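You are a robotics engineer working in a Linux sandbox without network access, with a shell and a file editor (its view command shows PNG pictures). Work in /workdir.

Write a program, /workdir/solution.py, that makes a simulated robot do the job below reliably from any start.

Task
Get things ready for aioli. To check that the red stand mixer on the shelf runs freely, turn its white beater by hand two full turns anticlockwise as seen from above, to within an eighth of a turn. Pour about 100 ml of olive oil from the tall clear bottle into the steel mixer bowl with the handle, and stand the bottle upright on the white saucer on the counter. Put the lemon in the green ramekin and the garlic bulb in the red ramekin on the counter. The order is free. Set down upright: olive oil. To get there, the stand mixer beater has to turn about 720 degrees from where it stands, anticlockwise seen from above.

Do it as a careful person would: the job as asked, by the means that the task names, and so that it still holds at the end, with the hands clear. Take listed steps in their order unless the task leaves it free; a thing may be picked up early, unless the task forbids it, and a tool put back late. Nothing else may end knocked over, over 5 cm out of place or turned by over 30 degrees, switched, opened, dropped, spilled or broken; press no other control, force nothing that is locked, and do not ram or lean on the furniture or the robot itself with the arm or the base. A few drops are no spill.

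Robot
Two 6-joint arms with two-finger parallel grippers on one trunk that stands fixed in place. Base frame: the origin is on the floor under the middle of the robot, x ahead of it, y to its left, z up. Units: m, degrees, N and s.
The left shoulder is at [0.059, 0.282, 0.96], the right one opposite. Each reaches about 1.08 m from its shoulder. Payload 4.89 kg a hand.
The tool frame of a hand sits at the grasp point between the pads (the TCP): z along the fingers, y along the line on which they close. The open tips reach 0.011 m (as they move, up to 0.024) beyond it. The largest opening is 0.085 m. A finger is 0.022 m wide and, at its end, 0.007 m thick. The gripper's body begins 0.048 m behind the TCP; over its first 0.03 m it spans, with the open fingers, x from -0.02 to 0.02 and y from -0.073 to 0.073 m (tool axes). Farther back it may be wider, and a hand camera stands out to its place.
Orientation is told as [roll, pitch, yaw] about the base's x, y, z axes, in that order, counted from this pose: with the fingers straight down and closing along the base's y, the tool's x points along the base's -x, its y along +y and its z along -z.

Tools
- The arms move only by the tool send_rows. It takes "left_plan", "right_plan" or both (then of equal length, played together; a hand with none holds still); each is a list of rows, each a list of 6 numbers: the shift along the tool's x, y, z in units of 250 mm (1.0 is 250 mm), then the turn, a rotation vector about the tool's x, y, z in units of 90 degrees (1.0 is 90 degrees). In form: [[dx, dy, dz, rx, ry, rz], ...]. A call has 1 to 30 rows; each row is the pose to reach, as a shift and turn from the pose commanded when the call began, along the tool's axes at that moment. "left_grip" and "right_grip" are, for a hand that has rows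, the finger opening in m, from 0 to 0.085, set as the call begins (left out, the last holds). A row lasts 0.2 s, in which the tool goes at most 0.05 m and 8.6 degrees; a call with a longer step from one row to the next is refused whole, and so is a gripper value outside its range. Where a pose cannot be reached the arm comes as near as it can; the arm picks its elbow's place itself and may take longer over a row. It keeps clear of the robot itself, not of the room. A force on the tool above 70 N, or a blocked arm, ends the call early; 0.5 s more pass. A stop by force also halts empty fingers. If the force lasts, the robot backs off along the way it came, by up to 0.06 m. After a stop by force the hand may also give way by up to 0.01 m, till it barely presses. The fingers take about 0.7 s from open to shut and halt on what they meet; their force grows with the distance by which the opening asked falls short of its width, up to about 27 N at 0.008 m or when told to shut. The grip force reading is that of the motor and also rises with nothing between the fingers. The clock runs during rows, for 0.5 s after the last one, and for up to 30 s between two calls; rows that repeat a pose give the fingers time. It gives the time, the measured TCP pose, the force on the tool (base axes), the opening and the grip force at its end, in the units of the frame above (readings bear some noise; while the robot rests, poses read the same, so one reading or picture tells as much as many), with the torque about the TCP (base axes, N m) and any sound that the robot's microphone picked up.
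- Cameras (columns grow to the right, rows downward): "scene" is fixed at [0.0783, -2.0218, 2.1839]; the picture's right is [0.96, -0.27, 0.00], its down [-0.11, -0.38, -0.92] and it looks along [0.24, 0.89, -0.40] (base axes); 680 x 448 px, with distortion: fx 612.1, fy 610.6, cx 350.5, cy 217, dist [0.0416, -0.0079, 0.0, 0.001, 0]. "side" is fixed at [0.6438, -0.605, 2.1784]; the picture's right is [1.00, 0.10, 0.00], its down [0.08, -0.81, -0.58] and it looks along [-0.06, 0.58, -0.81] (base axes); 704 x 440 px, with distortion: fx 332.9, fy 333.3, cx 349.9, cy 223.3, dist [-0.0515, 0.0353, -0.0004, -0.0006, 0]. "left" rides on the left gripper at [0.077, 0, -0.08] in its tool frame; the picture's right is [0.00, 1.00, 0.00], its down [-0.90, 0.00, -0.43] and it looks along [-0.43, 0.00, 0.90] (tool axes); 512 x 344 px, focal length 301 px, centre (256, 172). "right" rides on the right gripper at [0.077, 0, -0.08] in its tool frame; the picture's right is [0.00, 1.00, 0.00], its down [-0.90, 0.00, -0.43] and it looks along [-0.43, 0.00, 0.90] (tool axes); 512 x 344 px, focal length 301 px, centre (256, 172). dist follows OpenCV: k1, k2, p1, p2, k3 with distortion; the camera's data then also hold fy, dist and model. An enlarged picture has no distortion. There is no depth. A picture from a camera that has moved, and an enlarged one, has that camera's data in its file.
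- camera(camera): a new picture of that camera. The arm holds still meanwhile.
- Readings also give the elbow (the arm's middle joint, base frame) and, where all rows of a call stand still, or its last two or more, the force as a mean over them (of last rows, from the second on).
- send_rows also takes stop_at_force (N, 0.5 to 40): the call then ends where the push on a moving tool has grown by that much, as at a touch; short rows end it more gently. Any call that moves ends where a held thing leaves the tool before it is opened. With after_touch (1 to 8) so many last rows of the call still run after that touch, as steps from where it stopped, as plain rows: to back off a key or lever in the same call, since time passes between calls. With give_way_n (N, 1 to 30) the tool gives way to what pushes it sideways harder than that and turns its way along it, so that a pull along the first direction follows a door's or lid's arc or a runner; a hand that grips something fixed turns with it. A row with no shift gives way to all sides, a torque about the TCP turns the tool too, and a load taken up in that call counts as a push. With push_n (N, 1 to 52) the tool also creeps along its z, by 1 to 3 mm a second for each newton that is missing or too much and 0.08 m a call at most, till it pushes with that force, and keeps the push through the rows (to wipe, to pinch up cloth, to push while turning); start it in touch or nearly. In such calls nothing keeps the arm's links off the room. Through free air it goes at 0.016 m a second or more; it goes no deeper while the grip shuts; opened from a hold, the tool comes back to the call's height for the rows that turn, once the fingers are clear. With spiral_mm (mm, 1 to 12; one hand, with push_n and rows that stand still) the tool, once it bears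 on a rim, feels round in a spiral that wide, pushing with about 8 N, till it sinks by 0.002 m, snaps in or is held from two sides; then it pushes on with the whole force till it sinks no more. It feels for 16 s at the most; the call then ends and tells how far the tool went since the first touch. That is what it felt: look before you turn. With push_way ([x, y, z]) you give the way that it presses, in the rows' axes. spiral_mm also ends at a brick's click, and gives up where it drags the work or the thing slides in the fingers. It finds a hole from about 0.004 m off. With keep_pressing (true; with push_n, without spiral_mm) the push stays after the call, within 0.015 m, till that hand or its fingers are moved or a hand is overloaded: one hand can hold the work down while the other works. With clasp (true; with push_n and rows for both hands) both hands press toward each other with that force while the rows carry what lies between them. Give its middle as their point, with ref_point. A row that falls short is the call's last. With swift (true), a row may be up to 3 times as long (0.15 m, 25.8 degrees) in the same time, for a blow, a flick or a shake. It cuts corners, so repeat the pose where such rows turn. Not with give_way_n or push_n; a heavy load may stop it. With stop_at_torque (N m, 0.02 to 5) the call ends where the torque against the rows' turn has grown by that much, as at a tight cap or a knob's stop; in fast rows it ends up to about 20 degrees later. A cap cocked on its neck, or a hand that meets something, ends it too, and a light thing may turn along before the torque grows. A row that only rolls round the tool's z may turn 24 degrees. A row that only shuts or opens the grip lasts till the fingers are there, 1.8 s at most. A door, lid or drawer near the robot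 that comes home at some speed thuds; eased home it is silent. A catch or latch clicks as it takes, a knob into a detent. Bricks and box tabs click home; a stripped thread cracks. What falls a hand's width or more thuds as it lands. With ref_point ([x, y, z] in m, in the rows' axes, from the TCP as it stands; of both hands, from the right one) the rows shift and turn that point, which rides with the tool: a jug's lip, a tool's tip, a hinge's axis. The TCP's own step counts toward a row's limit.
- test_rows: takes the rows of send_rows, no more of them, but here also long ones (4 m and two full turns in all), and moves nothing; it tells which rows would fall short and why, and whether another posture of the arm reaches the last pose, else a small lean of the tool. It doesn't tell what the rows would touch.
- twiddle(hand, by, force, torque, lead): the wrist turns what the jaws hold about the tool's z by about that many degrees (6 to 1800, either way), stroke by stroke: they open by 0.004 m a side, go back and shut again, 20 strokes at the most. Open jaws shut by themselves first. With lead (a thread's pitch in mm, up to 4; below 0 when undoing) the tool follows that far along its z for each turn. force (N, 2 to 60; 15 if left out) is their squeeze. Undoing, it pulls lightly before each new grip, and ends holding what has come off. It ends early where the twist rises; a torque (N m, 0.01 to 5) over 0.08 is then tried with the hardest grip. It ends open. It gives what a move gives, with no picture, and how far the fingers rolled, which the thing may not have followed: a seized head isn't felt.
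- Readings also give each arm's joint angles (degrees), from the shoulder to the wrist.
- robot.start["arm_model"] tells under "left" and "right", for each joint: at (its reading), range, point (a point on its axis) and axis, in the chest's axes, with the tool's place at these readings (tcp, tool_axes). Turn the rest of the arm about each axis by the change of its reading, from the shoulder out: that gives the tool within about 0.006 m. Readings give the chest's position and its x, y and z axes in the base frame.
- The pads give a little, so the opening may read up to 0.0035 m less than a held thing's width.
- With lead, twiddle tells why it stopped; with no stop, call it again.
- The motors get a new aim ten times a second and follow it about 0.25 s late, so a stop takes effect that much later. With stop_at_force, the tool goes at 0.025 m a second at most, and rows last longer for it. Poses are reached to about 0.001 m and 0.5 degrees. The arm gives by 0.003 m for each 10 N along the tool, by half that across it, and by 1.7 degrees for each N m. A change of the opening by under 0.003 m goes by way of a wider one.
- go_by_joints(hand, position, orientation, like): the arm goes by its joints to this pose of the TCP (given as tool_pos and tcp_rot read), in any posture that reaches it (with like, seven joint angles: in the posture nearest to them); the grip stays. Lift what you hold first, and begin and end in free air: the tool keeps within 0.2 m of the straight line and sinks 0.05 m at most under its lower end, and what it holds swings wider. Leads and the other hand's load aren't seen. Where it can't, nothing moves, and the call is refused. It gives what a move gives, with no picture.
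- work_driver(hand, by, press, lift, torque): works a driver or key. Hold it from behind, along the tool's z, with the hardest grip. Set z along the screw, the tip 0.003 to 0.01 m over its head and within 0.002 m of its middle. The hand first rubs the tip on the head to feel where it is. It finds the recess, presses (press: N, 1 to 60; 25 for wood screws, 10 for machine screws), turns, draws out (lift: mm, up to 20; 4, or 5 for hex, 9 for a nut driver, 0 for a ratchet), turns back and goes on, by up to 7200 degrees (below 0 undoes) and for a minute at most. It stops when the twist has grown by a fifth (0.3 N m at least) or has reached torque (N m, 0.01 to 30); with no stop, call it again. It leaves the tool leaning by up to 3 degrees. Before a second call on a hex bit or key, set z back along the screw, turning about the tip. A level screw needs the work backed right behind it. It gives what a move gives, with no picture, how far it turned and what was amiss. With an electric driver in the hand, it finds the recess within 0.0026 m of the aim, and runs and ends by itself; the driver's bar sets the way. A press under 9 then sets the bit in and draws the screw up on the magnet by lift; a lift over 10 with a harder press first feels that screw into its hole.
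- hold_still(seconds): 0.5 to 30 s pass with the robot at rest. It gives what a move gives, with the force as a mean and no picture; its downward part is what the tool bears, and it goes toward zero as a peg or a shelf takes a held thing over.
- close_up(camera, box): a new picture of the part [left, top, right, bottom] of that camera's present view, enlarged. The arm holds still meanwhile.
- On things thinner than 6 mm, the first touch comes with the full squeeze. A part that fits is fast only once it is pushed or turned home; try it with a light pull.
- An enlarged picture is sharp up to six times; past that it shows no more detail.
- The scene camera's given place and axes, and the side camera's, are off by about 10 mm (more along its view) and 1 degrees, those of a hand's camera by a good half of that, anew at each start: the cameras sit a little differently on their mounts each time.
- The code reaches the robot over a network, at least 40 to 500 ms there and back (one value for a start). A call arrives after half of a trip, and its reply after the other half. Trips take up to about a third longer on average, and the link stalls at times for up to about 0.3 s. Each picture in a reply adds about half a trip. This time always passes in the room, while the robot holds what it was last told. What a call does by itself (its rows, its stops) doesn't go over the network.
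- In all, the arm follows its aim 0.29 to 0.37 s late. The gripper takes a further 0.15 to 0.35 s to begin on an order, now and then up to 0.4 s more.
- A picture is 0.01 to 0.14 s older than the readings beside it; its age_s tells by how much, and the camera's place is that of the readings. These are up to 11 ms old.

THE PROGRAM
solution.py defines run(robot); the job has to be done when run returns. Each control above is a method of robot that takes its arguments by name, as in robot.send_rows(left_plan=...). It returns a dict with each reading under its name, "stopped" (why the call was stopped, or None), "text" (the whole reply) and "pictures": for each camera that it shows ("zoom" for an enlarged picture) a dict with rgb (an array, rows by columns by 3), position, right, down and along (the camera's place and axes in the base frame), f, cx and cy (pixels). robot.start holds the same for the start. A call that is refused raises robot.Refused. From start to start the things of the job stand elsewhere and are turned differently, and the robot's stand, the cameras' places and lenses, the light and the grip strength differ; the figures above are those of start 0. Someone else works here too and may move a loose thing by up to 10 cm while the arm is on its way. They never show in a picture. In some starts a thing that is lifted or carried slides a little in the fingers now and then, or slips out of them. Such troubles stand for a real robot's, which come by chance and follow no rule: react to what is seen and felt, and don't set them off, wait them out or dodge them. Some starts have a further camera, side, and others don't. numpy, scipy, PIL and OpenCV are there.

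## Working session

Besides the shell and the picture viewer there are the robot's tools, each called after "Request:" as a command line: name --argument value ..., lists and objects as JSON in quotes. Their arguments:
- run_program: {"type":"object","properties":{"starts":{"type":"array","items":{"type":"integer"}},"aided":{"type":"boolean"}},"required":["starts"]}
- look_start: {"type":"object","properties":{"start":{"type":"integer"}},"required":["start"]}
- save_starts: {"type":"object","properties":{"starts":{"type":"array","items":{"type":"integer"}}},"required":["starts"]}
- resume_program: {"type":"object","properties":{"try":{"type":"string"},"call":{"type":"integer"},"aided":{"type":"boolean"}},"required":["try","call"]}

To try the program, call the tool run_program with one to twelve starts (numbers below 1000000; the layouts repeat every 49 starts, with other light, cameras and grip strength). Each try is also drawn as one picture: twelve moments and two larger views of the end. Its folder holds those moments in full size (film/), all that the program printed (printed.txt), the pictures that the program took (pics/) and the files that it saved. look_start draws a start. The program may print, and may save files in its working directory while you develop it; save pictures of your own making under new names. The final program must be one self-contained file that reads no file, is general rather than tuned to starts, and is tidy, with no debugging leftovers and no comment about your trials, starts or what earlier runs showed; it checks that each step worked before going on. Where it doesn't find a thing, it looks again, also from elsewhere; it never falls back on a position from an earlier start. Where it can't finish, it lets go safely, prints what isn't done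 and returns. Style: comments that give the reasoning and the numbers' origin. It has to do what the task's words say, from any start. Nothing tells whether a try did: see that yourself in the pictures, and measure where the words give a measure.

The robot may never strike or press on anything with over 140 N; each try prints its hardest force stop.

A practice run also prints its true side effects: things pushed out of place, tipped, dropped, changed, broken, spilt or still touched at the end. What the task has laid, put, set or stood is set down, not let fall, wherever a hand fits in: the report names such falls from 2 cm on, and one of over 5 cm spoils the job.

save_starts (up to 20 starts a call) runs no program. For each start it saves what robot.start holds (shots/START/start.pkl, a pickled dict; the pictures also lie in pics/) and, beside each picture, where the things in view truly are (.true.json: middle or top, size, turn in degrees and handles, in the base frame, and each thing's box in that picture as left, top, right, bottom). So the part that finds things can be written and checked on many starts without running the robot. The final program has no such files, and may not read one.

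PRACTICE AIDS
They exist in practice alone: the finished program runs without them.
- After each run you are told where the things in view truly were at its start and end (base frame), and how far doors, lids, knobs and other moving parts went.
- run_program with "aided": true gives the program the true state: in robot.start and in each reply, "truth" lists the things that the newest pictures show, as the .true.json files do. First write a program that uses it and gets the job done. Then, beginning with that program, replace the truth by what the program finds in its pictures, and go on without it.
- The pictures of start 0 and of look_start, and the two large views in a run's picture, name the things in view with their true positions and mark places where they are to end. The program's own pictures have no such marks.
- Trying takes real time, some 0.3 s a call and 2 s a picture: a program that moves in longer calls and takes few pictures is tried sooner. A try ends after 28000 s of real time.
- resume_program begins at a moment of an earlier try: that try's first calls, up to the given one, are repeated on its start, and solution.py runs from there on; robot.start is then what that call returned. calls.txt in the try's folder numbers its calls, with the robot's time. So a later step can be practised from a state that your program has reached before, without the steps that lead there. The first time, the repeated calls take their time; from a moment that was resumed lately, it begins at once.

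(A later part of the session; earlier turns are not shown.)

Request:
run_program --starts '[4,72,10,12,13,14,15,17,20,26,35,9]' --aided true

```text
start 4: the program ran to its end; ended at 613 s after 155 calls; force stops 0; side effects: none; picture: runs/012_start4/film.png
truly, at the start (base frame, m): stand mixer beater middle [0.8, 0.27, 1.526], turned to 0.0 degrees (shut 0.0, open 180.0); olive oil bottle middle [0.433, 0.192, 1.022], turned 171.0 degrees; mixer bowl middle [0.607, 0.431, 0.945], turned 141.0 degrees; saucer middle [0.457, -0.091, 0.882], turned -97.0 degrees; lemon middle [0.448, -0.379, 0.898], turned -85.0 degrees; ramekin middle [0.888, 0.011, 0.896], turned 14.0 degrees; garlic bulb middle [0.438, 0.095, 0.896], turned 176.0 degrees; ramekin middle [0.993, -0.179, 0.896], turned 172.0 degrees; drinking water tap spout middle [0.71, 0.135, 1.039], turned to 0.0 degrees (shut 0.0, open 60.0); mixer plug middle [0.781, 0.476, 1.416], turned 90.0 degrees; paper towel roll middle [0.85, 0.387, 1.019], turned -90.0 degrees; dinner plate middle [0.89, -0.25, 1.409], turned -90.0 degrees; dinner plate middle [0.89, -0.251, 1.423], turned -90.0 degrees; drinking water tap lever middle [0.754, 0.075, 0.939], turned to 0.0 degrees (shut 0.0, open 40.0); dinner plate middle [0.89, -0.249, 1.438], turned -90.0 degrees; dinner plate middle [0.89, -0.25, 1.452], turned -90.0 degrees
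truly, at the end (base frame, m): stand mixer beater middle [0.8, 0.27, 1.526], turned to 720.4 degrees (shut 0.0, open 180.0); olive oil bottle middle [0.456, -0.091, 1.036], turned 130.0 degrees; mixer bowl middle [0.607, 0.431, 0.945], turned 141.0 degrees; saucer middle [0.457, -0.091, 0.882], turned -97.0 degrees; lemon middle [0.889, 0.017, 0.914], turned -129.0 degrees; ramekin middle [0.888, 0.011, 0.896], turned 14.0 degrees; garlic bulb middle [0.994, -0.181, 0.904], turned 75.0 degrees; ramekin middle [0.993, -0.179, 0.896], turned 172.0 degrees
truly, parts that move: stand mixer beater turns from 0 (shut) to 180 (open) degrees: 0 at the start, 0 to 720.4 on the way, 720.4 at the end; drinking water tap spout turns from 0 (shut) to 60 (open) degrees: 0 at the start, 0 to 0 on the way, 0 at the end; drinking water tap lever turns from 0 (shut) to 40 (open) degrees: 0 at the start, 0 to 0 on the way, 0 at the end; stand mixer head turns from 0 (shut) to 50 (open) degrees: -0 at the start, -0 to -0 on the way, -0 at the end; stand mixer speed dial turns from 0 (shut) to 120 (open) degrees: 0 at the start, 0 to 0 on the way, 0 at the end; corner cupboard drawer slides from 0 (shut) to 470 (open) mm: 0 at the start, 0 to 0 on the way, 0 at the end; mixer tap spout turns from 0 (shut) to 60 (open) degrees: 0 at the start, 0 to 0 on the way, 0 at the end; tap lever turns from 0 (shut) to 40 (open) degrees: 0 at the start, 0 to 0 on the way, 0 at the end
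Done: the beater has turned 722 degrees
Done: the lemon is in the green ramekin
Done: the garlic is in the red ramekin
Done: 100 ml of oil are in the bowl, and the bottle stands on the saucer

start 72: the program ran to its end; ended at 48 s after 9 calls; force stops 0; side effects: mixer bowl tipped; mixer bowl was pushed out of place; mixer bowl is still touched; picture: runs/012_start72/film.png
truly, at the start (base frame, m): stand mixer beater middle [0.75, 0.27, 1.526], turned to 0.0 degrees (shut 0.0, open 180.0); olive oil bottle middle [0.369, 0.222, 1.022], turned -84.0 degrees; mixer bowl middle [0.414, 0.405, 0.951], turned 83.0 degrees; saucer middle [0.46, -0.08, 0.882], turned -90.0 degrees; lemon middle [0.371, -0.359, 0.898], turned 131.0 degrees; ramekin middle [0.769, -0.082, 0.896], turned 169.0 degrees; garlic bulb middle [0.445, 0.067, 0.896], turned -138.0 degrees; ramekin middle [0.941, -0.107, 0.896], turned 87.0 degrees; corner cupboard drawer middle [0.592, 0.271, 0.717], slid to 0.0 (shut 0.0, open 0.47); drinking water tap spout middle [0.66, 0.135, 1.039], turned to 0.0 degrees (shut 0.0, open 60.0); drinking water tap lever middle [0.704, 0.075, 0.939], turned to 0.0 degrees (shut 0.0, open 40.0)
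truly, at the end (base frame, m): stand mixer beater middle [0.75, 0.27, 1.526], turned to 0.0 degrees (shut 0.0, open 180.0); olive oil bottle middle [0.369, 0.223, 1.022], turned -85.0 degrees; mixer bowl middle [0.395, 0.405, 1.348], turned 90.0 degrees; saucer middle [0.46, -0.08, 0.882], turned -90.0 degrees; lemon middle [0.371, -0.359, 0.898], turned 131.0 degrees; ramekin middle [0.769, -0.082, 0.896], turned 169.0 degrees; garlic bulb middle [0.445, 0.067, 0.896], turned -138.0 degrees; ramekin middle [0.941, -0.107, 0.896], turned 87.0 degrees; drinking water tap spout middle [0.66, 0.135, 1.039], turned to 0.0 degrees (shut 0.0, open 60.0)
truly, parts that move: stand mixer beater turns from 0 (shut) to 180 (open) degrees: 0 at the start, 0 to 0 on the way, 0 at the end; corner cupboard drawer slides from 0 (shut) to 470 (open) mm: 0 at the start, 0 to 0 on the way, 0 at the end; drinking water tap spout turns from 0 (shut) to 60 (open) degrees: 0 at the start, 0 to 0 on the way, 0 at the end; drinking water tap lever turns from 0 (shut) to 40 (open) degrees: 0 at the start, 0 to 0 on the way, 0 at the end
Cannot go on: the left arm fell short of its goal
Not done: turn the beater
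Not done: put the lemon in the green ramekin
Not done: put the garlic in the red ramekin
Not done: pour the oil and stand the bottle on the saucer

start 10: the program ran to its end; ended at 597 s after 152 calls; force stops 0; side effects: none; picture: runs/012_start10/film.png
truly, at the start (base frame, m): stand mixer beater middle [0.8, 0.27, 1.526], turned to 0.0 degrees (shut 0.0, open 180.0); olive oil bottle middle [0.496, 0.14, 1.022], turned 84.0 degrees; mixer bowl middle [0.52, 0.409, 0.945], turned 99.0 degrees; saucer middle [0.579, -0.101, 0.882], turned 11.0 degrees; lemon middle [0.436, -0.312, 0.898], turned -177.0 degrees; ramekin middle [0.782, -0.045, 0.896], turned 13.0 degrees; garlic bulb middle [0.519, 0.059, 0.896], turned 89.0 degrees; ramekin middle [0.875, 0.135, 0.896], turned -69.0 degrees; drinking water tap spout middle [0.71, 0.135, 1.039], turned to 0.0 degrees (shut 0.0, open 60.0); mixer plug middle [0.781, 0.476, 1.416], turned 90.0 degrees; paper towel roll middle [0.85, 0.387, 1.019], turned -90.0 degrees; dinner plate middle [0.89, -0.25, 1.409], turned -90.0 degrees; dinner plate middle [0.89, -0.251, 1.423], turned -90.0 degrees; drinking water tap lever middle [0.754, 0.075, 0.939], turned to 0.0 degrees (shut 0.0, open 40.0); dinner plate middle [0.89, -0.249, 1.438], turned -90.0 degrees; dinner plate middle [0.89, -0.25, 1.452], turned -90.0 degrees
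truly, at the end (base frame, m): stand mixer beater middle [0.8, 0.27, 1.526], turned to 719.5 degrees (shut 0.0, open 180.0); olive oil bottle middle [0.579, -0.097, 1.036], turned 50.0 degrees; mixer bowl middle [0.52, 0.409, 0.945], turned 99.0 degrees; saucer middle [0.579, -0.101, 0.882], turned 11.0 degrees; lemon middle [0.78, -0.044, 0.91], turned -123.0 degrees; ramekin middle [0.782, -0.046, 0.896], turned 13.0 degrees; garlic bulb middle [0.877, 0.143, 0.909], turned 78.0 degrees; ramekin middle [0.875, 0.135, 0.896], turned -69.0 degrees
truly, parts that move: stand mixer beater turns from 0 (shut) to 180 (open) degrees: 0 at the start, 0 to 719.5 on the way, 719.5 at the end; drinking water tap spout turns from 0 (shut) to 60 (open) degrees: 0 at the start, 0 to 0 on the way, 0 at the end; drinking water tap lever turns from 0 (shut) to 40 (open) degrees: 0 at the start, 0 to 0 on the way, 0 at the end; stand mixer head turns from 0 (shut) to 50 (open) degrees: -0 at the start, -0 to -0 on the way, -0 at the end; stand mixer speed dial turns from 0 (shut) to 120 (open) degrees: 0 at the start, 0 to 0 on the way, 0 at the end; corner cupboard drawer slides from 0 (shut) to 470 (open) mm: 0 at the start, 0 to 0 on the way, 0 at the end
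Done: the beater has turned 719 degrees
Done: the lemon is in the green ramekin
Done: the garlic is in the red ramekin
Done: 105 ml of oil are in the bowl, and the bottle stands on the saucer

start 12: the program ran to its end; ended at 535 s after 147 calls; force stops 0; side effects: none; picture: runs/012_start12/film.png
truly, at the start (base frame, m): stand mixer beater middle [0.85, 0.27, 1.526], turned to 0.0 degrees (shut 0.0, open 180.0); olive oil bottle middle [0.51, 0.22, 1.022], turned -90.0 degrees; mixer bowl middle [0.639, 0.413, 0.945], turned 90.0 degrees; saucer middle [0.538, -0.079, 0.882], turned -96.0 degrees; lemon middle [0.51, -0.432, 0.898], turned -141.0 degrees; ramekin middle [0.722, -0.044, 0.896], turned 88.0 degrees; garlic bulb middle [0.525, 0.138, 0.896], turned 72.0 degrees; ramekin middle [0.918, 0.139, 0.896], turned 34.0 degrees; drinking water tap spout middle [0.76, 0.135, 1.039], turned to 0.0 degrees (shut 0.0, open 60.0); mixer plug middle [0.831, 0.476, 1.416], turned 90.0 degrees
truly, at the end (base frame, m): stand mixer beater middle [0.85, 0.27, 1.526], turned to 721.3 degrees (shut 0.0, open 180.0); olive oil bottle middle [0.539, -0.078, 1.036], turned -105.0 degrees; mixer bowl middle [0.639, 0.413, 0.945], turned 90.0 degrees; saucer middle [0.538, -0.079, 0.882], turned -96.0 degrees; lemon middle [0.729, -0.046, 0.914], turned -142.0 degrees; ramekin middle [0.722, -0.044, 0.896], turned 88.0 degrees; garlic bulb middle [0.919, 0.15, 0.904], turned 25.0 degrees; ramekin middle [0.918, 0.139, 0.896], turned 34.0 degrees
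truly, parts that move: stand mixer beater turns from 0 (shut) to 180 (open) degrees: 0 at the start, 0 to 721.3 on the way, 721.3 at the end; drinking water tap spout turns from 0 (shut) to 60 (open) degrees: 0 at the start, 0 to 0 on the way, 0 at the end; mixer tap spout turns from 0 (shut) to 60 (open) degrees: 0 at the start, 0 to 0 on the way, 0 at the end; stand mixer head turns from 0 (shut) to 50 (open) degrees: -0 at the start, -0 to -0 on the way, -0 at the end; stand mixer speed dial turns from 0 (shut) to 120 (open) degrees: 0 at the start, 0 to 0 on the way, 0 at the end; drinking water tap lever turns from 0 (shut) to 40 (open) degrees: 0 at the start, 0 to 0 on the way, 0 at the end; corner cupboard drawer slides from 0 (shut) to 470 (open) mm: 0 at the start, 0 to 0 on the way, 0 at the end
Done: the beater has turned 721 degrees
Done: the lemon is in the green ramekin
Done: the garlic is in the red ramekin
Done: 109 ml of oil are in the bowl, and the bottle stands on the saucer

start 13: the program ran to its end; ended at 498 s after 147 calls; force stops 0; side effects: none; picture: runs/012_start13/film.png
truly, at the start (base frame, m): stand mixer beater middle [0.8, 0.27, 1.526], turned to 0.0 degrees (shut 0.0, open 180.0); olive oil bottle middle [0.46, 0.22, 1.022], turned -90.0 degrees; mixer bowl middle [0.584, 0.424, 0.945], turned 123.0 degrees; saucer middle [0.488, -0.064, 0.882], turned 83.0 degrees; lemon middle [0.473, -0.291, 0.898], turned -100.0 degrees; ramekin middle [0.708, -0.027, 0.896], turned 66.0 degrees; garlic bulb middle [0.508, 0.116, 0.896], turned -118.0 degrees; ramekin middle [0.977, -0.126, 0.896], turned 157.0 degrees; drinking water tap spout middle [0.71, 0.135, 1.039], turned to 0.0 degrees (shut 0.0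, open 60.0); mixer plug middle [0.781, 0.476, 1.416], turned 90.0 degrees; paper towel roll middle [0.85, 0.387, 1.019], turned -90.0 degrees; dinner plate middle [0.89, -0.25, 1.409], turned -90.0 degrees; dinner plate middle [0.89, -0.251, 1.423], turned -90.0 degrees; drinking water tap lever middle [0.754, 0.075, 0.939], turned to 0.0 degrees (shut 0.0, open 40.0); dinner plate middle [0.89, -0.249, 1.438], turned -90.0 degrees; dinner plate middle [0.89, -0.25, 1.452], turned -90.0 degrees
truly, at the end (base frame, m): stand mixer beater middle [0.8, 0.27, 1.526], turned to 715.0 degrees (shut 0.0, open 180.0); olive oil bottle middle [0.486, -0.064, 1.036], turned -101.0 degrees; mixer bowl middle [0.584, 0.424, 0.945], turned 123.0 degrees; saucer middle [0.488, -0.064, 0.882], turned 83.0 degrees; lemon middle [0.715, -0.031, 0.914], turned -158.0 degrees; ramekin middle [0.708, -0.027, 0.896], turned 66.0 degrees; garlic bulb middle [0.987, -0.12, 0.904], turned 141.0 degrees; ramekin middle [0.977, -0.126, 0.896], turned 157.0 degrees
truly, parts that move: stand mixer beater turns from 0 (shut) to 180 (open) degrees: 0 at the start, 0 to 715 on the way, 715 at the end; drinking water tap spout turns from 0 (shut) to 60 (open) degrees: 0 at the start, 0 to 0 on the way, 0 at the end; drinking water tap lever turns from 0 (shut) to 40 (open) degrees: 0 at the start, 0 to 0 on the way, 0 at the end; stand mixer head turns from 0 (shut) to 50 (open) degrees: -0 at the start, -0 to -0 on the way, -0 at the end; stand mixer speed dial turns from 0 (shut) to 120 (open) degrees: 0 at the start, 0 to 0 on the way, 0 at the end; corner cupboard drawer slides from 0 (shut) to 470 (open) mm: 0 at the start, 0 to 0 on the way, 0 at the end; mixer tap spout turns from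 0 (shut) to 60 (open) degrees: 0 at the start, 0 to 0 on the way, 0 at the end
Done: the beater has turned 712 degrees
Done: the lemon is in the green ramekin
Done: the garlic is in the red ramekin
Done: 103 ml of oil are in the bowl, and the bottle stands on the saucer

start 14: the program ran to its end; ended at 0 s after 0 calls; force stops 0; side effects: none; picture: runs/012_start14/film.png
truly, at the start (base frame, m): stand mixer beater middle [0.8, 0.27, 1.526], turned to 0.0 degrees (shut 0.0, open 180.0); olive oil bottle middle [0.461, 0.186, 1.022], turned -161.0 degrees; mixer bowl middle [0.562, 0.446, 0.945], turned 141.0 degrees; saucer middle [0.51, -0.08, 0.882], turned -90.0 degrees; lemon middle [0.486, -0.39, 0.898], turned 72.0 degrees; ramekin middle [0.678, -0.021, 0.896], turned 14.0 degrees; garlic bulb middle [0.509, 0.073, 0.896], turned 138.0 degrees; ramekin middle [0.962, -0.037, 0.896], turned -151.0 degrees; drinking water tap spout middle [0.71, 0.135, 1.039], turned to 0.0 degrees (shut 0.0, open 60.0); mixer plug middle [0.781, 0.476, 1.416], turned 90.0 degrees; paper towel roll middle [0.85, 0.387, 1.019], turned -90.0 degrees; dinner plate middle [0.89, -0.25, 1.409], turned -90.0 degrees; dinner plate middle [0.89, -0.251, 1.423], turned -90.0 degrees; drinking water tap lever middle [0.754, 0.075, 0.939], turned to 0.0 degrees (shut 0.0, open 40.0); dinner plate middle [0.89, -0.249, 1.438], turned -90.0 degrees; dinner plate middle [0.89, -0.25, 1.452], turned -90.0 degrees
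truly, at the end (base frame, m): stand mixer beater middle [0.8, 0.27, 1.526], turned to 0.0 degrees (shut 0.0, open 180.0); olive oil bottle middle [0.461, 0.186, 1.022], turned -161.0 degrees; mixer bowl middle [0.562, 0.446, 0.945], turned 141.0 degrees; saucer middle [0.51, -0.08, 0.882], turned -90.0 degrees; lemon middle [0.486, -0.39, 0.898], turned 72.0 degrees; ramekin middle [0.678, -0.021, 0.896], turned 14.0 degrees; garlic bulb middle [0.509, 0.073, 0.896], turned 138.0 degrees; ramekin middle [0.962, -0.037, 0.896], turned -151.0 degrees; drinking water tap spout middle [0.71, 0.135, 1.039], turned to 0.0 degrees (shut 0.0, open 60.0); mixer plug middle [0.781, 0.476, 1.416], turned 90.0 degrees; paper towel roll middle [0.85, 0.387, 1.019], turned -90.0 degrees; dinner plate middle [0.89, -0.25, 1.409], turned -90.0 degrees; dinner plate middle [0.89, -0.251, 1.423], turned -90.0 degrees; drinking water tap lever middle [0.754, 0.075, 0.939], turned to 0.0 degrees (shut 0.0, open 40.0); dinner plate middle [0.89, -0.249, 1.438], turned -90.0 degrees; dinner plate middle [0.89, -0.25, 1.452], turned -90.0 degrees
truly, parts that move: stand mixer beater turns from 0 (shut) to 180 (open) degrees: 0 at the start, 0 to 0 on the way, 0 at the end; drinking water tap spout turns from 0 (shut) to 60 (open) degrees: 0 at the start, 0 to 0 on the way, 0 at the end; drinking water tap lever turns from 0 (shut) to 40 (open) degrees: 0 at the start, 0 to 0 on the way, 0 at the end
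Cannot go on: the left arm finds no free way
Not done: turn the beater
Not done: put the lemon in the green ramekin
Not done: put the garlic in the red ramekin
Not done: pour the oil and stand the bottle on the saucer

start 15: the program ran to its end; ended at 477 s after 144 calls; force stops 0; side effects: none; picture: runs/012_start15/film.png
truly, at the start (base frame, m): stand mixer beater middle [0.8, 0.27, 1.526], turned to 0.0 degrees (shut 0.0, open 180.0); olive oil bottle middle [0.487, 0.207, 1.022], turned -65.0 degrees; mixer bowl middle [0.5, 0.429, 0.945], turned -37.0 degrees; saucer middle [0.479, -0.124, 0.882], turned -2.0 degrees; lemon middle [0.46, -0.429, 0.898], turned 14.0 degrees; ramekin middle [0.821, -0.076, 0.896], turned 121.0 degrees; garlic bulb middle [0.496, 0.045, 0.896], turned -86.0 degrees; ramekin middle [0.944, 0.068, 0.896], turned 128.0 degrees; drinking water tap spout middle [0.71, 0.135, 1.039], turned to 0.0 degrees (shut 0.0, open 60.0); mixer plug middle [0.781, 0.476, 1.416], turned 90.0 degrees; paper towel roll middle [0.85, 0.387, 1.019], turned -90.0 degrees; dinner plate middle [0.89, -0.25, 1.409], turned -90.0 degrees; dinner plate middle [0.89, -0.251, 1.423], turned -90.0 degrees; drinking water tap lever middle [0.754, 0.075, 0.939], turned to 0.0 degrees (shut 0.0, open 40.0); dinner plate middle [0.89, -0.249, 1.438], turned -90.0 degrees; dinner plate middle [0.89, -0.25, 1.452], turned -90.0 degrees
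truly, at the end (base frame, m): stand mixer beater middle [0.8, 0.27, 1.526], turned to 725.9 degrees (shut 0.0, open 180.0); olive oil bottle middle [0.475, -0.123, 1.036], turned -112.0 degrees; mixer bowl middle [0.5, 0.429, 0.945], turned -37.0 degrees; saucer middle [0.479, -0.124, 0.882], turned -2.0 degrees; lemon middle [0.823, -0.077, 0.909], turned 75.0 degrees; ramekin middle [0.821, -0.076, 0.896], turned 121.0 degrees; garlic bulb middle [0.952, 0.065, 0.906], turned -175.0 degrees; ramekin middle [0.944, 0.068, 0.896], turned 128.0 degrees
truly, parts that move: stand mixer beater turns from 0 (shut) to 180 (open) degrees: 0 at the start, 0 to 725.9 on the way, 725.9 at the end; drinking water tap spout turns from 0 (shut) to 60 (open) degrees: 0 at the start, 0 to 0 on the way, 0 at the end; drinking water tap lever turns from 0 (shut) to 40 (open) degrees: 0 at the start, 0 to 0 on the way, 0 at the end; stand mixer head turns from 0 (shut) to 50 (open) degrees: -0 at the start, -0 to -0 on the way, -0 at the end; stand mixer speed dial turns from 0 (shut) to 120 (open) degrees: 0 at the start, 0 to 0 on the way, 0 at the end; mixer tap spout turns from 0 (shut) to 60 (open) degrees: 0 at the start, 0 to 0 on the way, 0 at the end; corner cupboard drawer slides from 0 (shut) to 470 (open) mm: 0 at the start, 0 to 0 on the way, 0 at the end
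Done: the beater has turned 725 degrees
Done: the lemon is in the green ramekin
Done: the garlic is in the red ramekin
Done: 107 ml of oil are in the bowl, and the bottle stands on the saucer

start 17: the program ran to its end; ended at 512 s after 147 calls; force stops 0; side effects: none; picture: runs/012_start17/film.png
truly, at the start (base frame, m): stand mixer beater middle [0.8, 0.32, 1.526], turned to 0.0 degrees (shut 0.0, open 180.0); olive oil bottle middle [0.426, 0.34, 1.022], turned 149.0 degrees; mixer bowl middle [0.643, 0.472, 0.945], turned 95.0 degrees; saucer middle [0.527, -0.045, 0.882], turned 178.0 degrees; lemon middle [0.469, -0.296, 0.898], turned -157.0 degrees; ramekin middle [0.707, -0.05, 0.896], turned -31.0 degrees; garlic bulb middle [0.523, 0.183, 0.896], turned -149.0 degrees; ramekin middle [0.898, 0.024, 0.896], turned -58.0 degrees; drinking water tap spout middle [0.71, 0.185, 1.039], turned to 0.0 degrees (shut 0.0, open 60.0); drinking water tap lever middle [0.754, 0.125, 0.939], turned to 0.0 degrees (shut 0.0, open 40.0); mixer plug middle [0.781, 0.526, 1.416], turned 90.0 degrees; dinner plate middle [0.89, -0.2, 1.409], turned -90.0 degrees; paper towel roll middle [0.85, 0.437, 1.019], turned -90.0 degrees; dinner plate middle [0.89, -0.201, 1.423], turned -90.0 degrees; dinner plate middle [0.89, -0.199, 1.438], turned -90.0 degrees; dinner plate middle [0.89, -0.2, 1.452], turned -90.0 degrees
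truly, at the end (base frame, m): stand mixer beater middle [0.8, 0.32, 1.526], turned to 724.5 degrees (shut 0.0, open 180.0); olive oil bottle middle [0.528, -0.045, 1.036], turned 115.0 degrees; mixer bowl middle [0.643, 0.472, 0.945], turned 95.0 degrees; saucer middle [0.527, -0.045, 0.882], turned 178.0 degrees; lemon middle [0.711, -0.05, 0.914], turned -143.0 degrees; ramekin middle [0.707, -0.05, 0.896], turned -31.0 degrees; garlic bulb middle [0.905, 0.026, 0.904], turned 98.0 degrees; ramekin middle [0.898, 0.024, 0.896], turned -58.0 degrees
truly, parts that move: stand mixer beater turns from 0 (shut) to 180 (open) degrees: 0 at the start, 0 to 724.5 on the way, 724.5 at the end; drinking water tap spout turns from 0 (shut) to 60 (open) degrees: 0 at the start, 0 to 0 on the way, 0 at the end; drinking water tap lever turns from 0 (shut) to 40 (open) degrees: 0 at the start, 0 to 0 on the way, 0 at the end; stand mixer head turns from 0 (shut) to 50 (open) degrees: -0 at the start, -0 to -0 on the way, -0 at the end; stand mixer speed dial turns from 0 (shut) to 120 (open) degrees: 0 at the start, 0 to 0 on the way, 0 at the end; corner cupboard drawer slides from 0 (shut) to 470 (open) mm: 0 at the start, 0 to 0 on the way, 0 at the end
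Done: the beater has turned 722 degrees
Done: the lemon is in the green ramekin
Done: the garlic is in the red ramekin
Done: 103 ml of oil are in the bowl, and the bottle stands on the saucer

start 20: the program ran to its end; ended at 525 s after 143 calls; force stops 0; side effects: none; picture: runs/012_start20/film.png
truly, at the start (base frame, m): stand mixer beater middle [0.75, 0.27, 1.526], turned to 0.0 degrees (shut 0.0, open 180.0); olive oil bottle middle [0.41, 0.22, 1.022], turned -90.0 degrees; mixer bowl middle [0.482, 0.395, 0.945], turned 88.0 degrees; saucer middle [0.509, -0.1, 0.882], turned 76.0 degrees; lemon middle [0.372, -0.323, 0.898], turned 137.0 degrees; ramekin middle [0.726, -0.146, 0.896], turned 178.0 degrees; garlic bulb middle [0.398, 0.11, 0.896], turned 163.0 degrees; ramekin middle [0.965, -0.091, 0.896], turned 147.0 degrees; drinking water tap spout middle [0.66, 0.135, 1.039], turned to 0.0 degrees (shut 0.0, open 60.0); mixer plug middle [0.731, 0.476, 1.416], turned 90.0 degrees; paper towel roll middle [0.8, 0.387, 1.019], turned -90.0 degrees; dinner plate middle [0.84, -0.25, 1.409], turned -90.0 degrees; dinner plate middle [0.84, -0.251, 1.423], turned -90.0 degrees; dinner plate middle [0.84, -0.249, 1.438], turned -90.0 degrees; dinner plate middle [0.84, -0.25, 1.452], turned -90.0 degrees; dinner plate middle [0.84, -0.251, 1.466], turned -90.0 degrees
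truly, at the end (base frame, m): stand mixer beater middle [0.75, 0.27, 1.526], turned to 727.3 degrees (shut 0.0, open 180.0); olive oil bottle middle [0.507, -0.099, 1.036], turned -140.0 degrees; mixer bowl middle [0.482, 0.395, 0.945], turned 88.0 degrees; saucer middle [0.509, -0.1, 0.882], turned 76.0 degrees; lemon middle [0.732, -0.152, 0.914], turned -158.0 degrees; ramekin middle [0.726, -0.146, 0.896], turned 178.0 degrees; garlic bulb middle [0.969, -0.092, 0.904], turned 43.0 degrees; ramekin middle [0.965, -0.091, 0.896], turned 147.0 degrees; drinking water tap spout middle [0.66, 0.135, 1.039], turned to 0.0 degrees (shut 0.0, open 60.0)
truly, parts that move: stand mixer beater turns from 0 (shut) to 180 (open) degrees: 0 at the start, 0 to 727.3 on the way, 727.3 at the end; drinking water tap spout turns from 0 (shut) to 60 (open) degrees: 0 at the start, 0 to 0 on the way, 0 at the end; mixer tap spout turns from 0 (shut) to 60 (open) degrees: 0 at the start, 0 to 0 on the way, 0 at the end; stand mixer head turns from 0 (shut) to 50 (open) degrees: -0 at the start, -0 to -0 on the way, -0 at the end; stand mixer speed dial turns from 0 (shut) to 120 (open) degrees: 0 at the start, 0 to 0 on the way, 0 at the end; drinking water tap lever turns from 0 (shut) to 40 (open) degrees: 0 at the start, 0 to 0 on the way, 0 at the end; corner cupboard drawer slides from 0 (shut) to 470 (open) mm: 0 at the start, 0 to 0 on the way, 0 at the end
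Done: the beater has turned 727 degrees
Done: the lemon is in the green ramekin
Done: the garlic is in the red ramekin
Done: 94 ml of oil are in the bowl, and the bottle stands on the saucer

start 26: the program ran to its end; ended at 514 s after 147 calls; force stops 0; side effects: none; picture: runs/012_start26/film.png
truly, at the start (base frame, m): stand mixer beater middle [0.75, 0.27, 1.526], turned to 0.0 degrees (shut 0.0, open 180.0); olive oil bottle middle [0.397, 0.2, 1.022], turned 161.0 degrees; mixer bowl middle [0.456, 0.382, 0.945], turned -4.0 degrees; saucer middle [0.467, -0.108, 0.882], turned 176.0 degrees; lemon middle [0.441, -0.465, 0.898], turned -141.0 degrees; ramekin middle [0.67, -0.092, 0.896], turned 13.0 degrees; garlic bulb middle [0.431, 0.058, 0.896], turned -103.0 degrees; ramekin middle [0.84, 0.003, 0.896], turned -66.0 degrees; drinking water tap spout middle [0.66, 0.135, 1.039], turned to 0.0 degrees (shut 0.0, open 60.0); mixer plug middle [0.731, 0.476, 1.416], turned 90.0 degrees; paper towel roll middle [0.8, 0.387, 1.019], turned -90.0 degrees; dinner plate middle [0.84, -0.25, 1.409], turned -90.0 degrees; dinner plate middle [0.84, -0.251, 1.423], turned -90.0 degrees; dinner plate middle [0.84, -0.249, 1.438], turned -90.0 degrees; dinner plate middle [0.84, -0.25, 1.452], turned -90.0 degrees; dinner plate middle [0.84, -0.251, 1.466], turned -90.0 degrees
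truly, at the end (base frame, m): stand mixer beater middle [0.75, 0.27, 1.526], turned to 723.9 degrees (shut 0.0, open 180.0); olive oil bottle middle [0.467, -0.11, 1.036], turned 112.0 degrees; mixer bowl middle [0.456, 0.382, 0.945], turned -4.0 degrees; saucer middle [0.467, -0.108, 0.882], turned 176.0 degrees; lemon middle [0.678, -0.095, 0.914], turned -147.0 degrees; ramekin middle [0.67, -0.092, 0.896], turned 13.0 degrees; garlic bulb middle [0.843, -0.001, 0.904], turned 166.0 degrees; ramekin middle [0.84, 0.003, 0.896], turned -66.0 degrees; drinking water tap spout middle [0.66, 0.135, 1.039], turned to 0.0 degrees (shut 0.0, open 60.0)
truly, parts that move: stand mixer beater turns from 0 (shut) to 180 (open) degrees: 0 at the start, 0 to 723.9 on the way, 723.9 at the end; drinking water tap spout turns from 0 (shut) to 60 (open) degrees: 0 at the start, 0 to 0 on the way, 0 at the end; mixer tap spout turns from 0 (shut) to 60 (open) degrees: 0 at the start, 0 to 0 on the way, 0 at the end; stand mixer head turns from 0 (shut) to 50 (open) degrees: -0 at the start, -0 to -0 on the way, -0 at the end; stand mixer speed dial turns from 0 (shut) to 120 (open) degrees: 0 at the start, 0 to 0 on the way, 0 at the end; drinking water tap lever turns from 0 (shut) to 40 (open) degrees: 0 at the start, 0 to 0 on the way, 0 at the end; corner cupboard drawer slides from 0 (shut) to 470 (open) mm: 0 at the start, 0 to 0 on the way, 0 at the end; tap lever turns from 0 (shut) to 40 (open) degrees: 0 at the start, 0 to 0 on the way, 0 at the end
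Done: the beater has turned 723 degrees
Done: the lemon is in the green ramekin
Done: the garlic is in the red ramekin
Done: 94 ml of oil are in the bowl, and the bottle stands on the saucer

start 35: the program ran to its end; ended at 511 s after 139 calls; force stops 0; side effects: lemon broken; picture: runs/012_start35/film.png
truly, at the start (base frame, m): stand mixer beater middle [0.67, -1.0, 1.526], turned to 0.0 degrees (shut 0.0, open 180.0); olive oil bottle middle [0.62, -0.66, 1.022], turned -180.0 degrees; mixer bowl middle [0.798, -0.783, 0.945], turned 107.0 degrees; saucer middle [0.316, -0.651, 0.882], turned -88.0 degrees; lemon middle [0.037, -0.623, 0.898], turned 150.0 degrees; ramekin middle [0.496, -1.056, 0.896], turned -144.0 degrees; garlic bulb middle [0.533, -0.669, 0.896], turned -72.0 degrees; ramekin middle [0.209, -1.193, 0.896], turned -59.0 degrees
truly, at the end (base frame, m): stand mixer beater middle [0.67, -1.0, 1.526], turned to 725.2 degrees (shut 0.0, open 180.0); olive oil bottle middle [0.309, -0.652, 1.036], turned -115.0 degrees; mixer bowl middle [0.798, -0.783, 0.945], turned 107.0 degrees; saucer middle [0.316, -0.651, 0.882], turned -89.0 degrees; lemon middle [0.5, -1.066, 0.913], turned 173.0 degrees; ramekin middle [0.496, -1.056, 0.896], turned -144.0 degrees; garlic bulb middle [0.202, -1.186, 0.904], turned 175.0 degrees; ramekin middle [0.209, -1.193, 0.896], turned -59.0 degrees
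truly, parts that move: stand mixer beater turns from 0 (shut) to 180 (open) degrees: 0 at the start, 0 to 725.2 on the way, 725.2 at the end; drinking water tap spout turns from 0 (shut) to 60 (open) degrees: 0 at the start, 0 to 0 on the way, 0 at the end; drinking water tap lever turns from 0 (shut) to 40 (open) degrees: 0 at the start, 0 to 0 on the way, 0 at the end; stand mixer head turns from 0 (shut) to 50 (open) degrees: -0 at the start, -0 to -0 on the way, -0 at the end; stand mixer speed dial turns from 0 (shut) to 120 (open) degrees: 0 at the start, 0 to 0 on the way, 0 at the end; corner cupboard drawer slides from 0 (shut) to 470 (open) mm: 0 at the start, 0 to 0 on the way, 0 at the end; mixer tap spout turns from 0 (shut) to 60 (open) degrees: 0 at the start, 0 to 0 on the way, 0 at the end; tap lever turns from 0 (shut) to 40 (open) degrees: 0 at the start, 0 to 0 on the way, 0 at the end
Done: the beater has turned 725 degrees
Done: the lemon is in the green ramekin
Done: the garlic is in the red ramekin
Done: 105 ml of oil are in the bowl, and the bottle stands on the saucer

start 9: the program ran to its end; ended at 559 s after 148 calls; force stops 0; side effects: lemon broken; picture: runs/012_start9/film.png
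truly, at the start (base frame, m): stand mixer beater middle [0.65, 0.62, 1.526], turned to 0.0 degrees (shut 0.0, open 180.0); olive oil bottle middle [0.346, 0.585, 1.022], turned 177.0 degrees; mixer bowl middle [0.434, 0.781, 0.945], turned -149.0 degrees; saucer middle [0.308, 0.278, 0.882], turned 81.0 degrees; lemon middle [0.336, -0.129, 0.898], turned 24.0 degrees; ramekin middle [0.523, 0.288, 0.896], turned -30.0 degrees; garlic bulb middle [0.37, 0.484, 0.896], turned -82.0 degrees; ramekin middle [0.67, 0.403, 0.896], turned -65.0 degrees; drinking water tap spout middle [0.56, 0.485, 1.039], turned to 0.0 degrees (shut 0.0, open 60.0); mixer tap spout middle [0.774, -0.17, 1.14], turned to 0.0 degrees (shut 0.0, open 60.0); salad plate middle [0.74, -0.175, 1.409], turned -90.0 degrees; salad plate middle [0.74, -0.176, 1.423], turned -90.0 degrees; salad plate middle [0.74, -0.174, 1.438], turned -90.0 degrees; soup plate middle [0.74, -0.44, 1.41], turned -90.0 degrees; salad plate middle [0.74, -0.175, 1.452], turned -90.0 degrees; drinking water tap lever middle [0.604, 0.425, 0.939], turned to 0.0 degrees (shut 0.0, open 40.0)
truly, at the end (base frame, m): stand mixer beater middle [0.65, 0.62, 1.526], turned to 720.6 degrees (shut 0.0, open 180.0); olive oil bottle middle [0.307, 0.275, 1.036], turned 97.0 degrees; mixer bowl middle [0.434, 0.781, 0.945], turned -149.0 degrees; saucer middle [0.308, 0.278, 0.882], turned 81.0 degrees; lemon middle [0.529, 0.292, 0.917], turned 62.0 degrees; ramekin middle [0.524, 0.288, 0.896], turned -30.0 degrees; garlic bulb middle [0.675, 0.402, 0.904], turned -66.0 degrees; ramekin middle [0.67, 0.403, 0.896], turned -65.0 degrees; drinking water tap spout middle [0.56, 0.485, 1.039], turned to 0.0 degrees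 (shut 0.0, open 60.0); salad plate middle [0.74, -0.175, 1.409], turned -90.0 degrees; salad plate middle [0.74, -0.176, 1.423], turned -90.0 degrees; salad plate middle [0.74, -0.174, 1.438], turned -90.0 degrees; soup plate middle [0.74, -0.44, 1.41], turned -90.0 degrees
truly, parts that move: stand mixer beater turns from 0 (shut) to 180 (open) degrees: 0 at the start, 0 to 720.6 on the way, 720.6 at the end; drinking water tap spout turns from 0 (shut) to 60 (open) degrees: 0 at the start, 0 to 0 on the way, 0 at the end; mixer tap spout turns from 0 (shut) to 60 (open) degrees: 0 at the start, 0 to 0 on the way, 0 at the end; drinking water tap lever turns from 0 (shut) to 40 (open) degrees: 0 at the start, 0 to 0 on the way, 0 at the end; stand mixer head turns from 0 (shut) to 50 (open) degrees: -0 at the start, -0 to -0 on the way, -0 at the end; stand mixer speed dial turns from 0 (shut) to 120 (open) degrees: 0 at the start, 0 to 0 on the way, 0 at the end; corner cupboard drawer slides from 0 (shut) to 470 (open) mm: 0 at the start, 0 to 0 on the way, 0 at the end
Done: the beater has turned 721 degrees
Done: the lemon is in the green ramekin
Done: the garlic is in the red ramekin
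Done: 100 ml of oil are in the bowl, and the bottle stands on the saucer
```

```bash
cd /workdir/runs; for s in 35 9; do echo == $s; grep -v "find beater\|read_beater\|weigh" 012_start$s/log.txt | grep -A14 "take ('[a-z]*', 'lemon" | cut -c1-170; done; grep -h "STUCK\|resync\|SOUND\|recognise\|stopped" 012_start*/log.txt | cut -c1-110 | awk '{$1="";$2="";$3=""; print}' | cut -c1-60 | sort | uniq -c | sort -rn | head -30; grep -h "take ('[a-z]*', 'lemon" 012_*/log.txt; tail -qn1 012_*/log.txt
```

```text
== 35
203s c66 p21 take ('right', 'lemon', True, 0.049)
215s c69 p22   find green ramekin 1 9 0.88 [ 0.497 -1.057  0.87   0.099] err 1
215s c69 p22   find green ramekin 1 460 0.88 [ 0.497 -1.057  0.87   0.099] err 1
222s c72 p22 release ('right', array([ 0.493, -1.058,  0.944]), array([ 0.485,  0.132, -0.864]))
230s c75 p23   find green ramekin 1 9 0.79 [ 0.497 -1.055  0.87  -1.305] err 1
230s c75 p23   find green ramekin 1 399 0.17 [ 0.462 -0.975  0.87   1.06 ] err 88
235s c77 p24   find green ramekin 1 9 0.76 [ 0.498 -1.056  0.87   3.697] err 2
235s c77 p24   find green ramekin 1 394 0.18 [ 0.577 -1.017  0.87   0.421] err 90
235s c77 p24 lies_in ('lemon', True)
241s c79 p25   find red ramekin 1 9 1.01 [ 0.211 -1.193  0.87   0.284] err 2
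241s c79 p25   find red ramekin 1 413 1.01 [ 0.211 -1.193  0.87   3.972] err 2
246s c81 p26   find garlic 1 9 0.86 [ 0.535 -0.667  0.87  -1.034] err 2
246s c81 p26   find garlic 1 430 0.86 [ 0.535 -0.667  0.87  -1.034] err 2
255s c83 p27   find garlic 1 9 0.81 [ 0.533 -0.669  0.87  -1.44 ] err 0
255s c83 p27   find garlic 1 429 0.81 [ 0.533 -0.669  0.87  -1.44 ] err 0
== 9
253s c75 p20 take ('right', 'lemon', True, 0.048)
261s c78 p21   find green ramekin 1 9 0.84 [0.524 0.288 0.87  2.072] err 1
261s c78 p21   find green ramekin 1 484 0.84 [0.524 0.288 0.87  2.072] err 1
269s c81 p21 release ('right', array([0.525, 0.285, 0.943]), array([ 0.129,  0.485, -0.865]))
274s c84 p22   find green ramekin 1 9 0.75 [0.525 0.288 0.87  0.61 ] err 1
274s c84 p22   find green ramekin 1 423 0.13 [0.464 0.277 0.87  1.157] err 61
274s c84 p22 lies_in ('lemon', True)
285s c87 p23   find red ramekin 1 9 0.87 [0.671 0.403 0.87  1.142] err 1
285s c87 p23   find red ramekin 1 460 0.87 [0.671 0.403 0.87  1.142] err 1
289s c89 p24   find garlic 1 9 0.87 [0.37  0.485 0.87  0.8  ] err 1
289s c89 p24   find garlic 1 441 0.87 [0.37  0.485 0.87  0.8  ] err 1
296s c91 p25   find garlic 1 9 0.74 [0.37  0.485 0.87  0.412] err 1
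296s c91 p25   find garlic 1 442 0.74 [0.37  0.485 0.87  0.412] err 1
305s c94 p25 take ('left', 'garlic', True, 0.0568)
315s c97 p26   find red ramekin 1 9 0.88 [ 0.67   0.403  0.87  -2.572] err 0
      8    stopped stopped in row 4 (right hand): the force on the t
      2    stopped stopped in row 4 (left hand): the force on the to
      1    travel STUCK the left arm finds no free way
      1    travel STUCK the left arm fell short of its goal
      1    send ('resync', array([-0.009, -0.011, 0.007]), np.float6
      1    send ('resync', array([-0.003, 0.001, -0.01 ]), np.float6
      1    send ('resync', array([ 0.005, -0.001, 0.002]), np.float6
      1    send ('resync', array([ 0. , -0.003, -0.004]), np.float64
      1    find_all STUCK the left arm finds no free way
      1    find_all STUCK the left arm fell short of its goal
274s c74 p21 take ('left', 'lemon', True, 0.0509)
225s c70 p20 take ('right', 'lemon', True, 0.0539)
217s c71 p21 take ('right', 'lemon', True, 0.053)
206s c68 p20 take ('right', 'lemon', True, 0.0537)
226s c72 p21 take ('right', 'lemon', True, 0.0536)
232s c70 p20 take ('right', 'lemon', True, 0.0538)
219s c71 p20 take ('right', 'lemon', True, 0.0536)
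203s c66 p21 take ('right', 'lemon', True, 0.049)
280s c76 p22 take ('right', 'lemon', True, 0.0502)
253s c75 p20 take ('right', 'lemon', True, 0.048)
597s c152 p37 end real 2796
535s c147 p36 end real 2678
498s c147 p37 end real 2500
0s c0 p1 end real 29
477s c144 p36 end real 2504
512s c147 p37 end real 2601
525s c143 p36 end real 2556
514s c147 p36 end real 2629
511s c139 p38 end real 2601
612s c155 p38 end real 2698
48s c9 p1 end real 131
559s c148 p36 end real 2685
```

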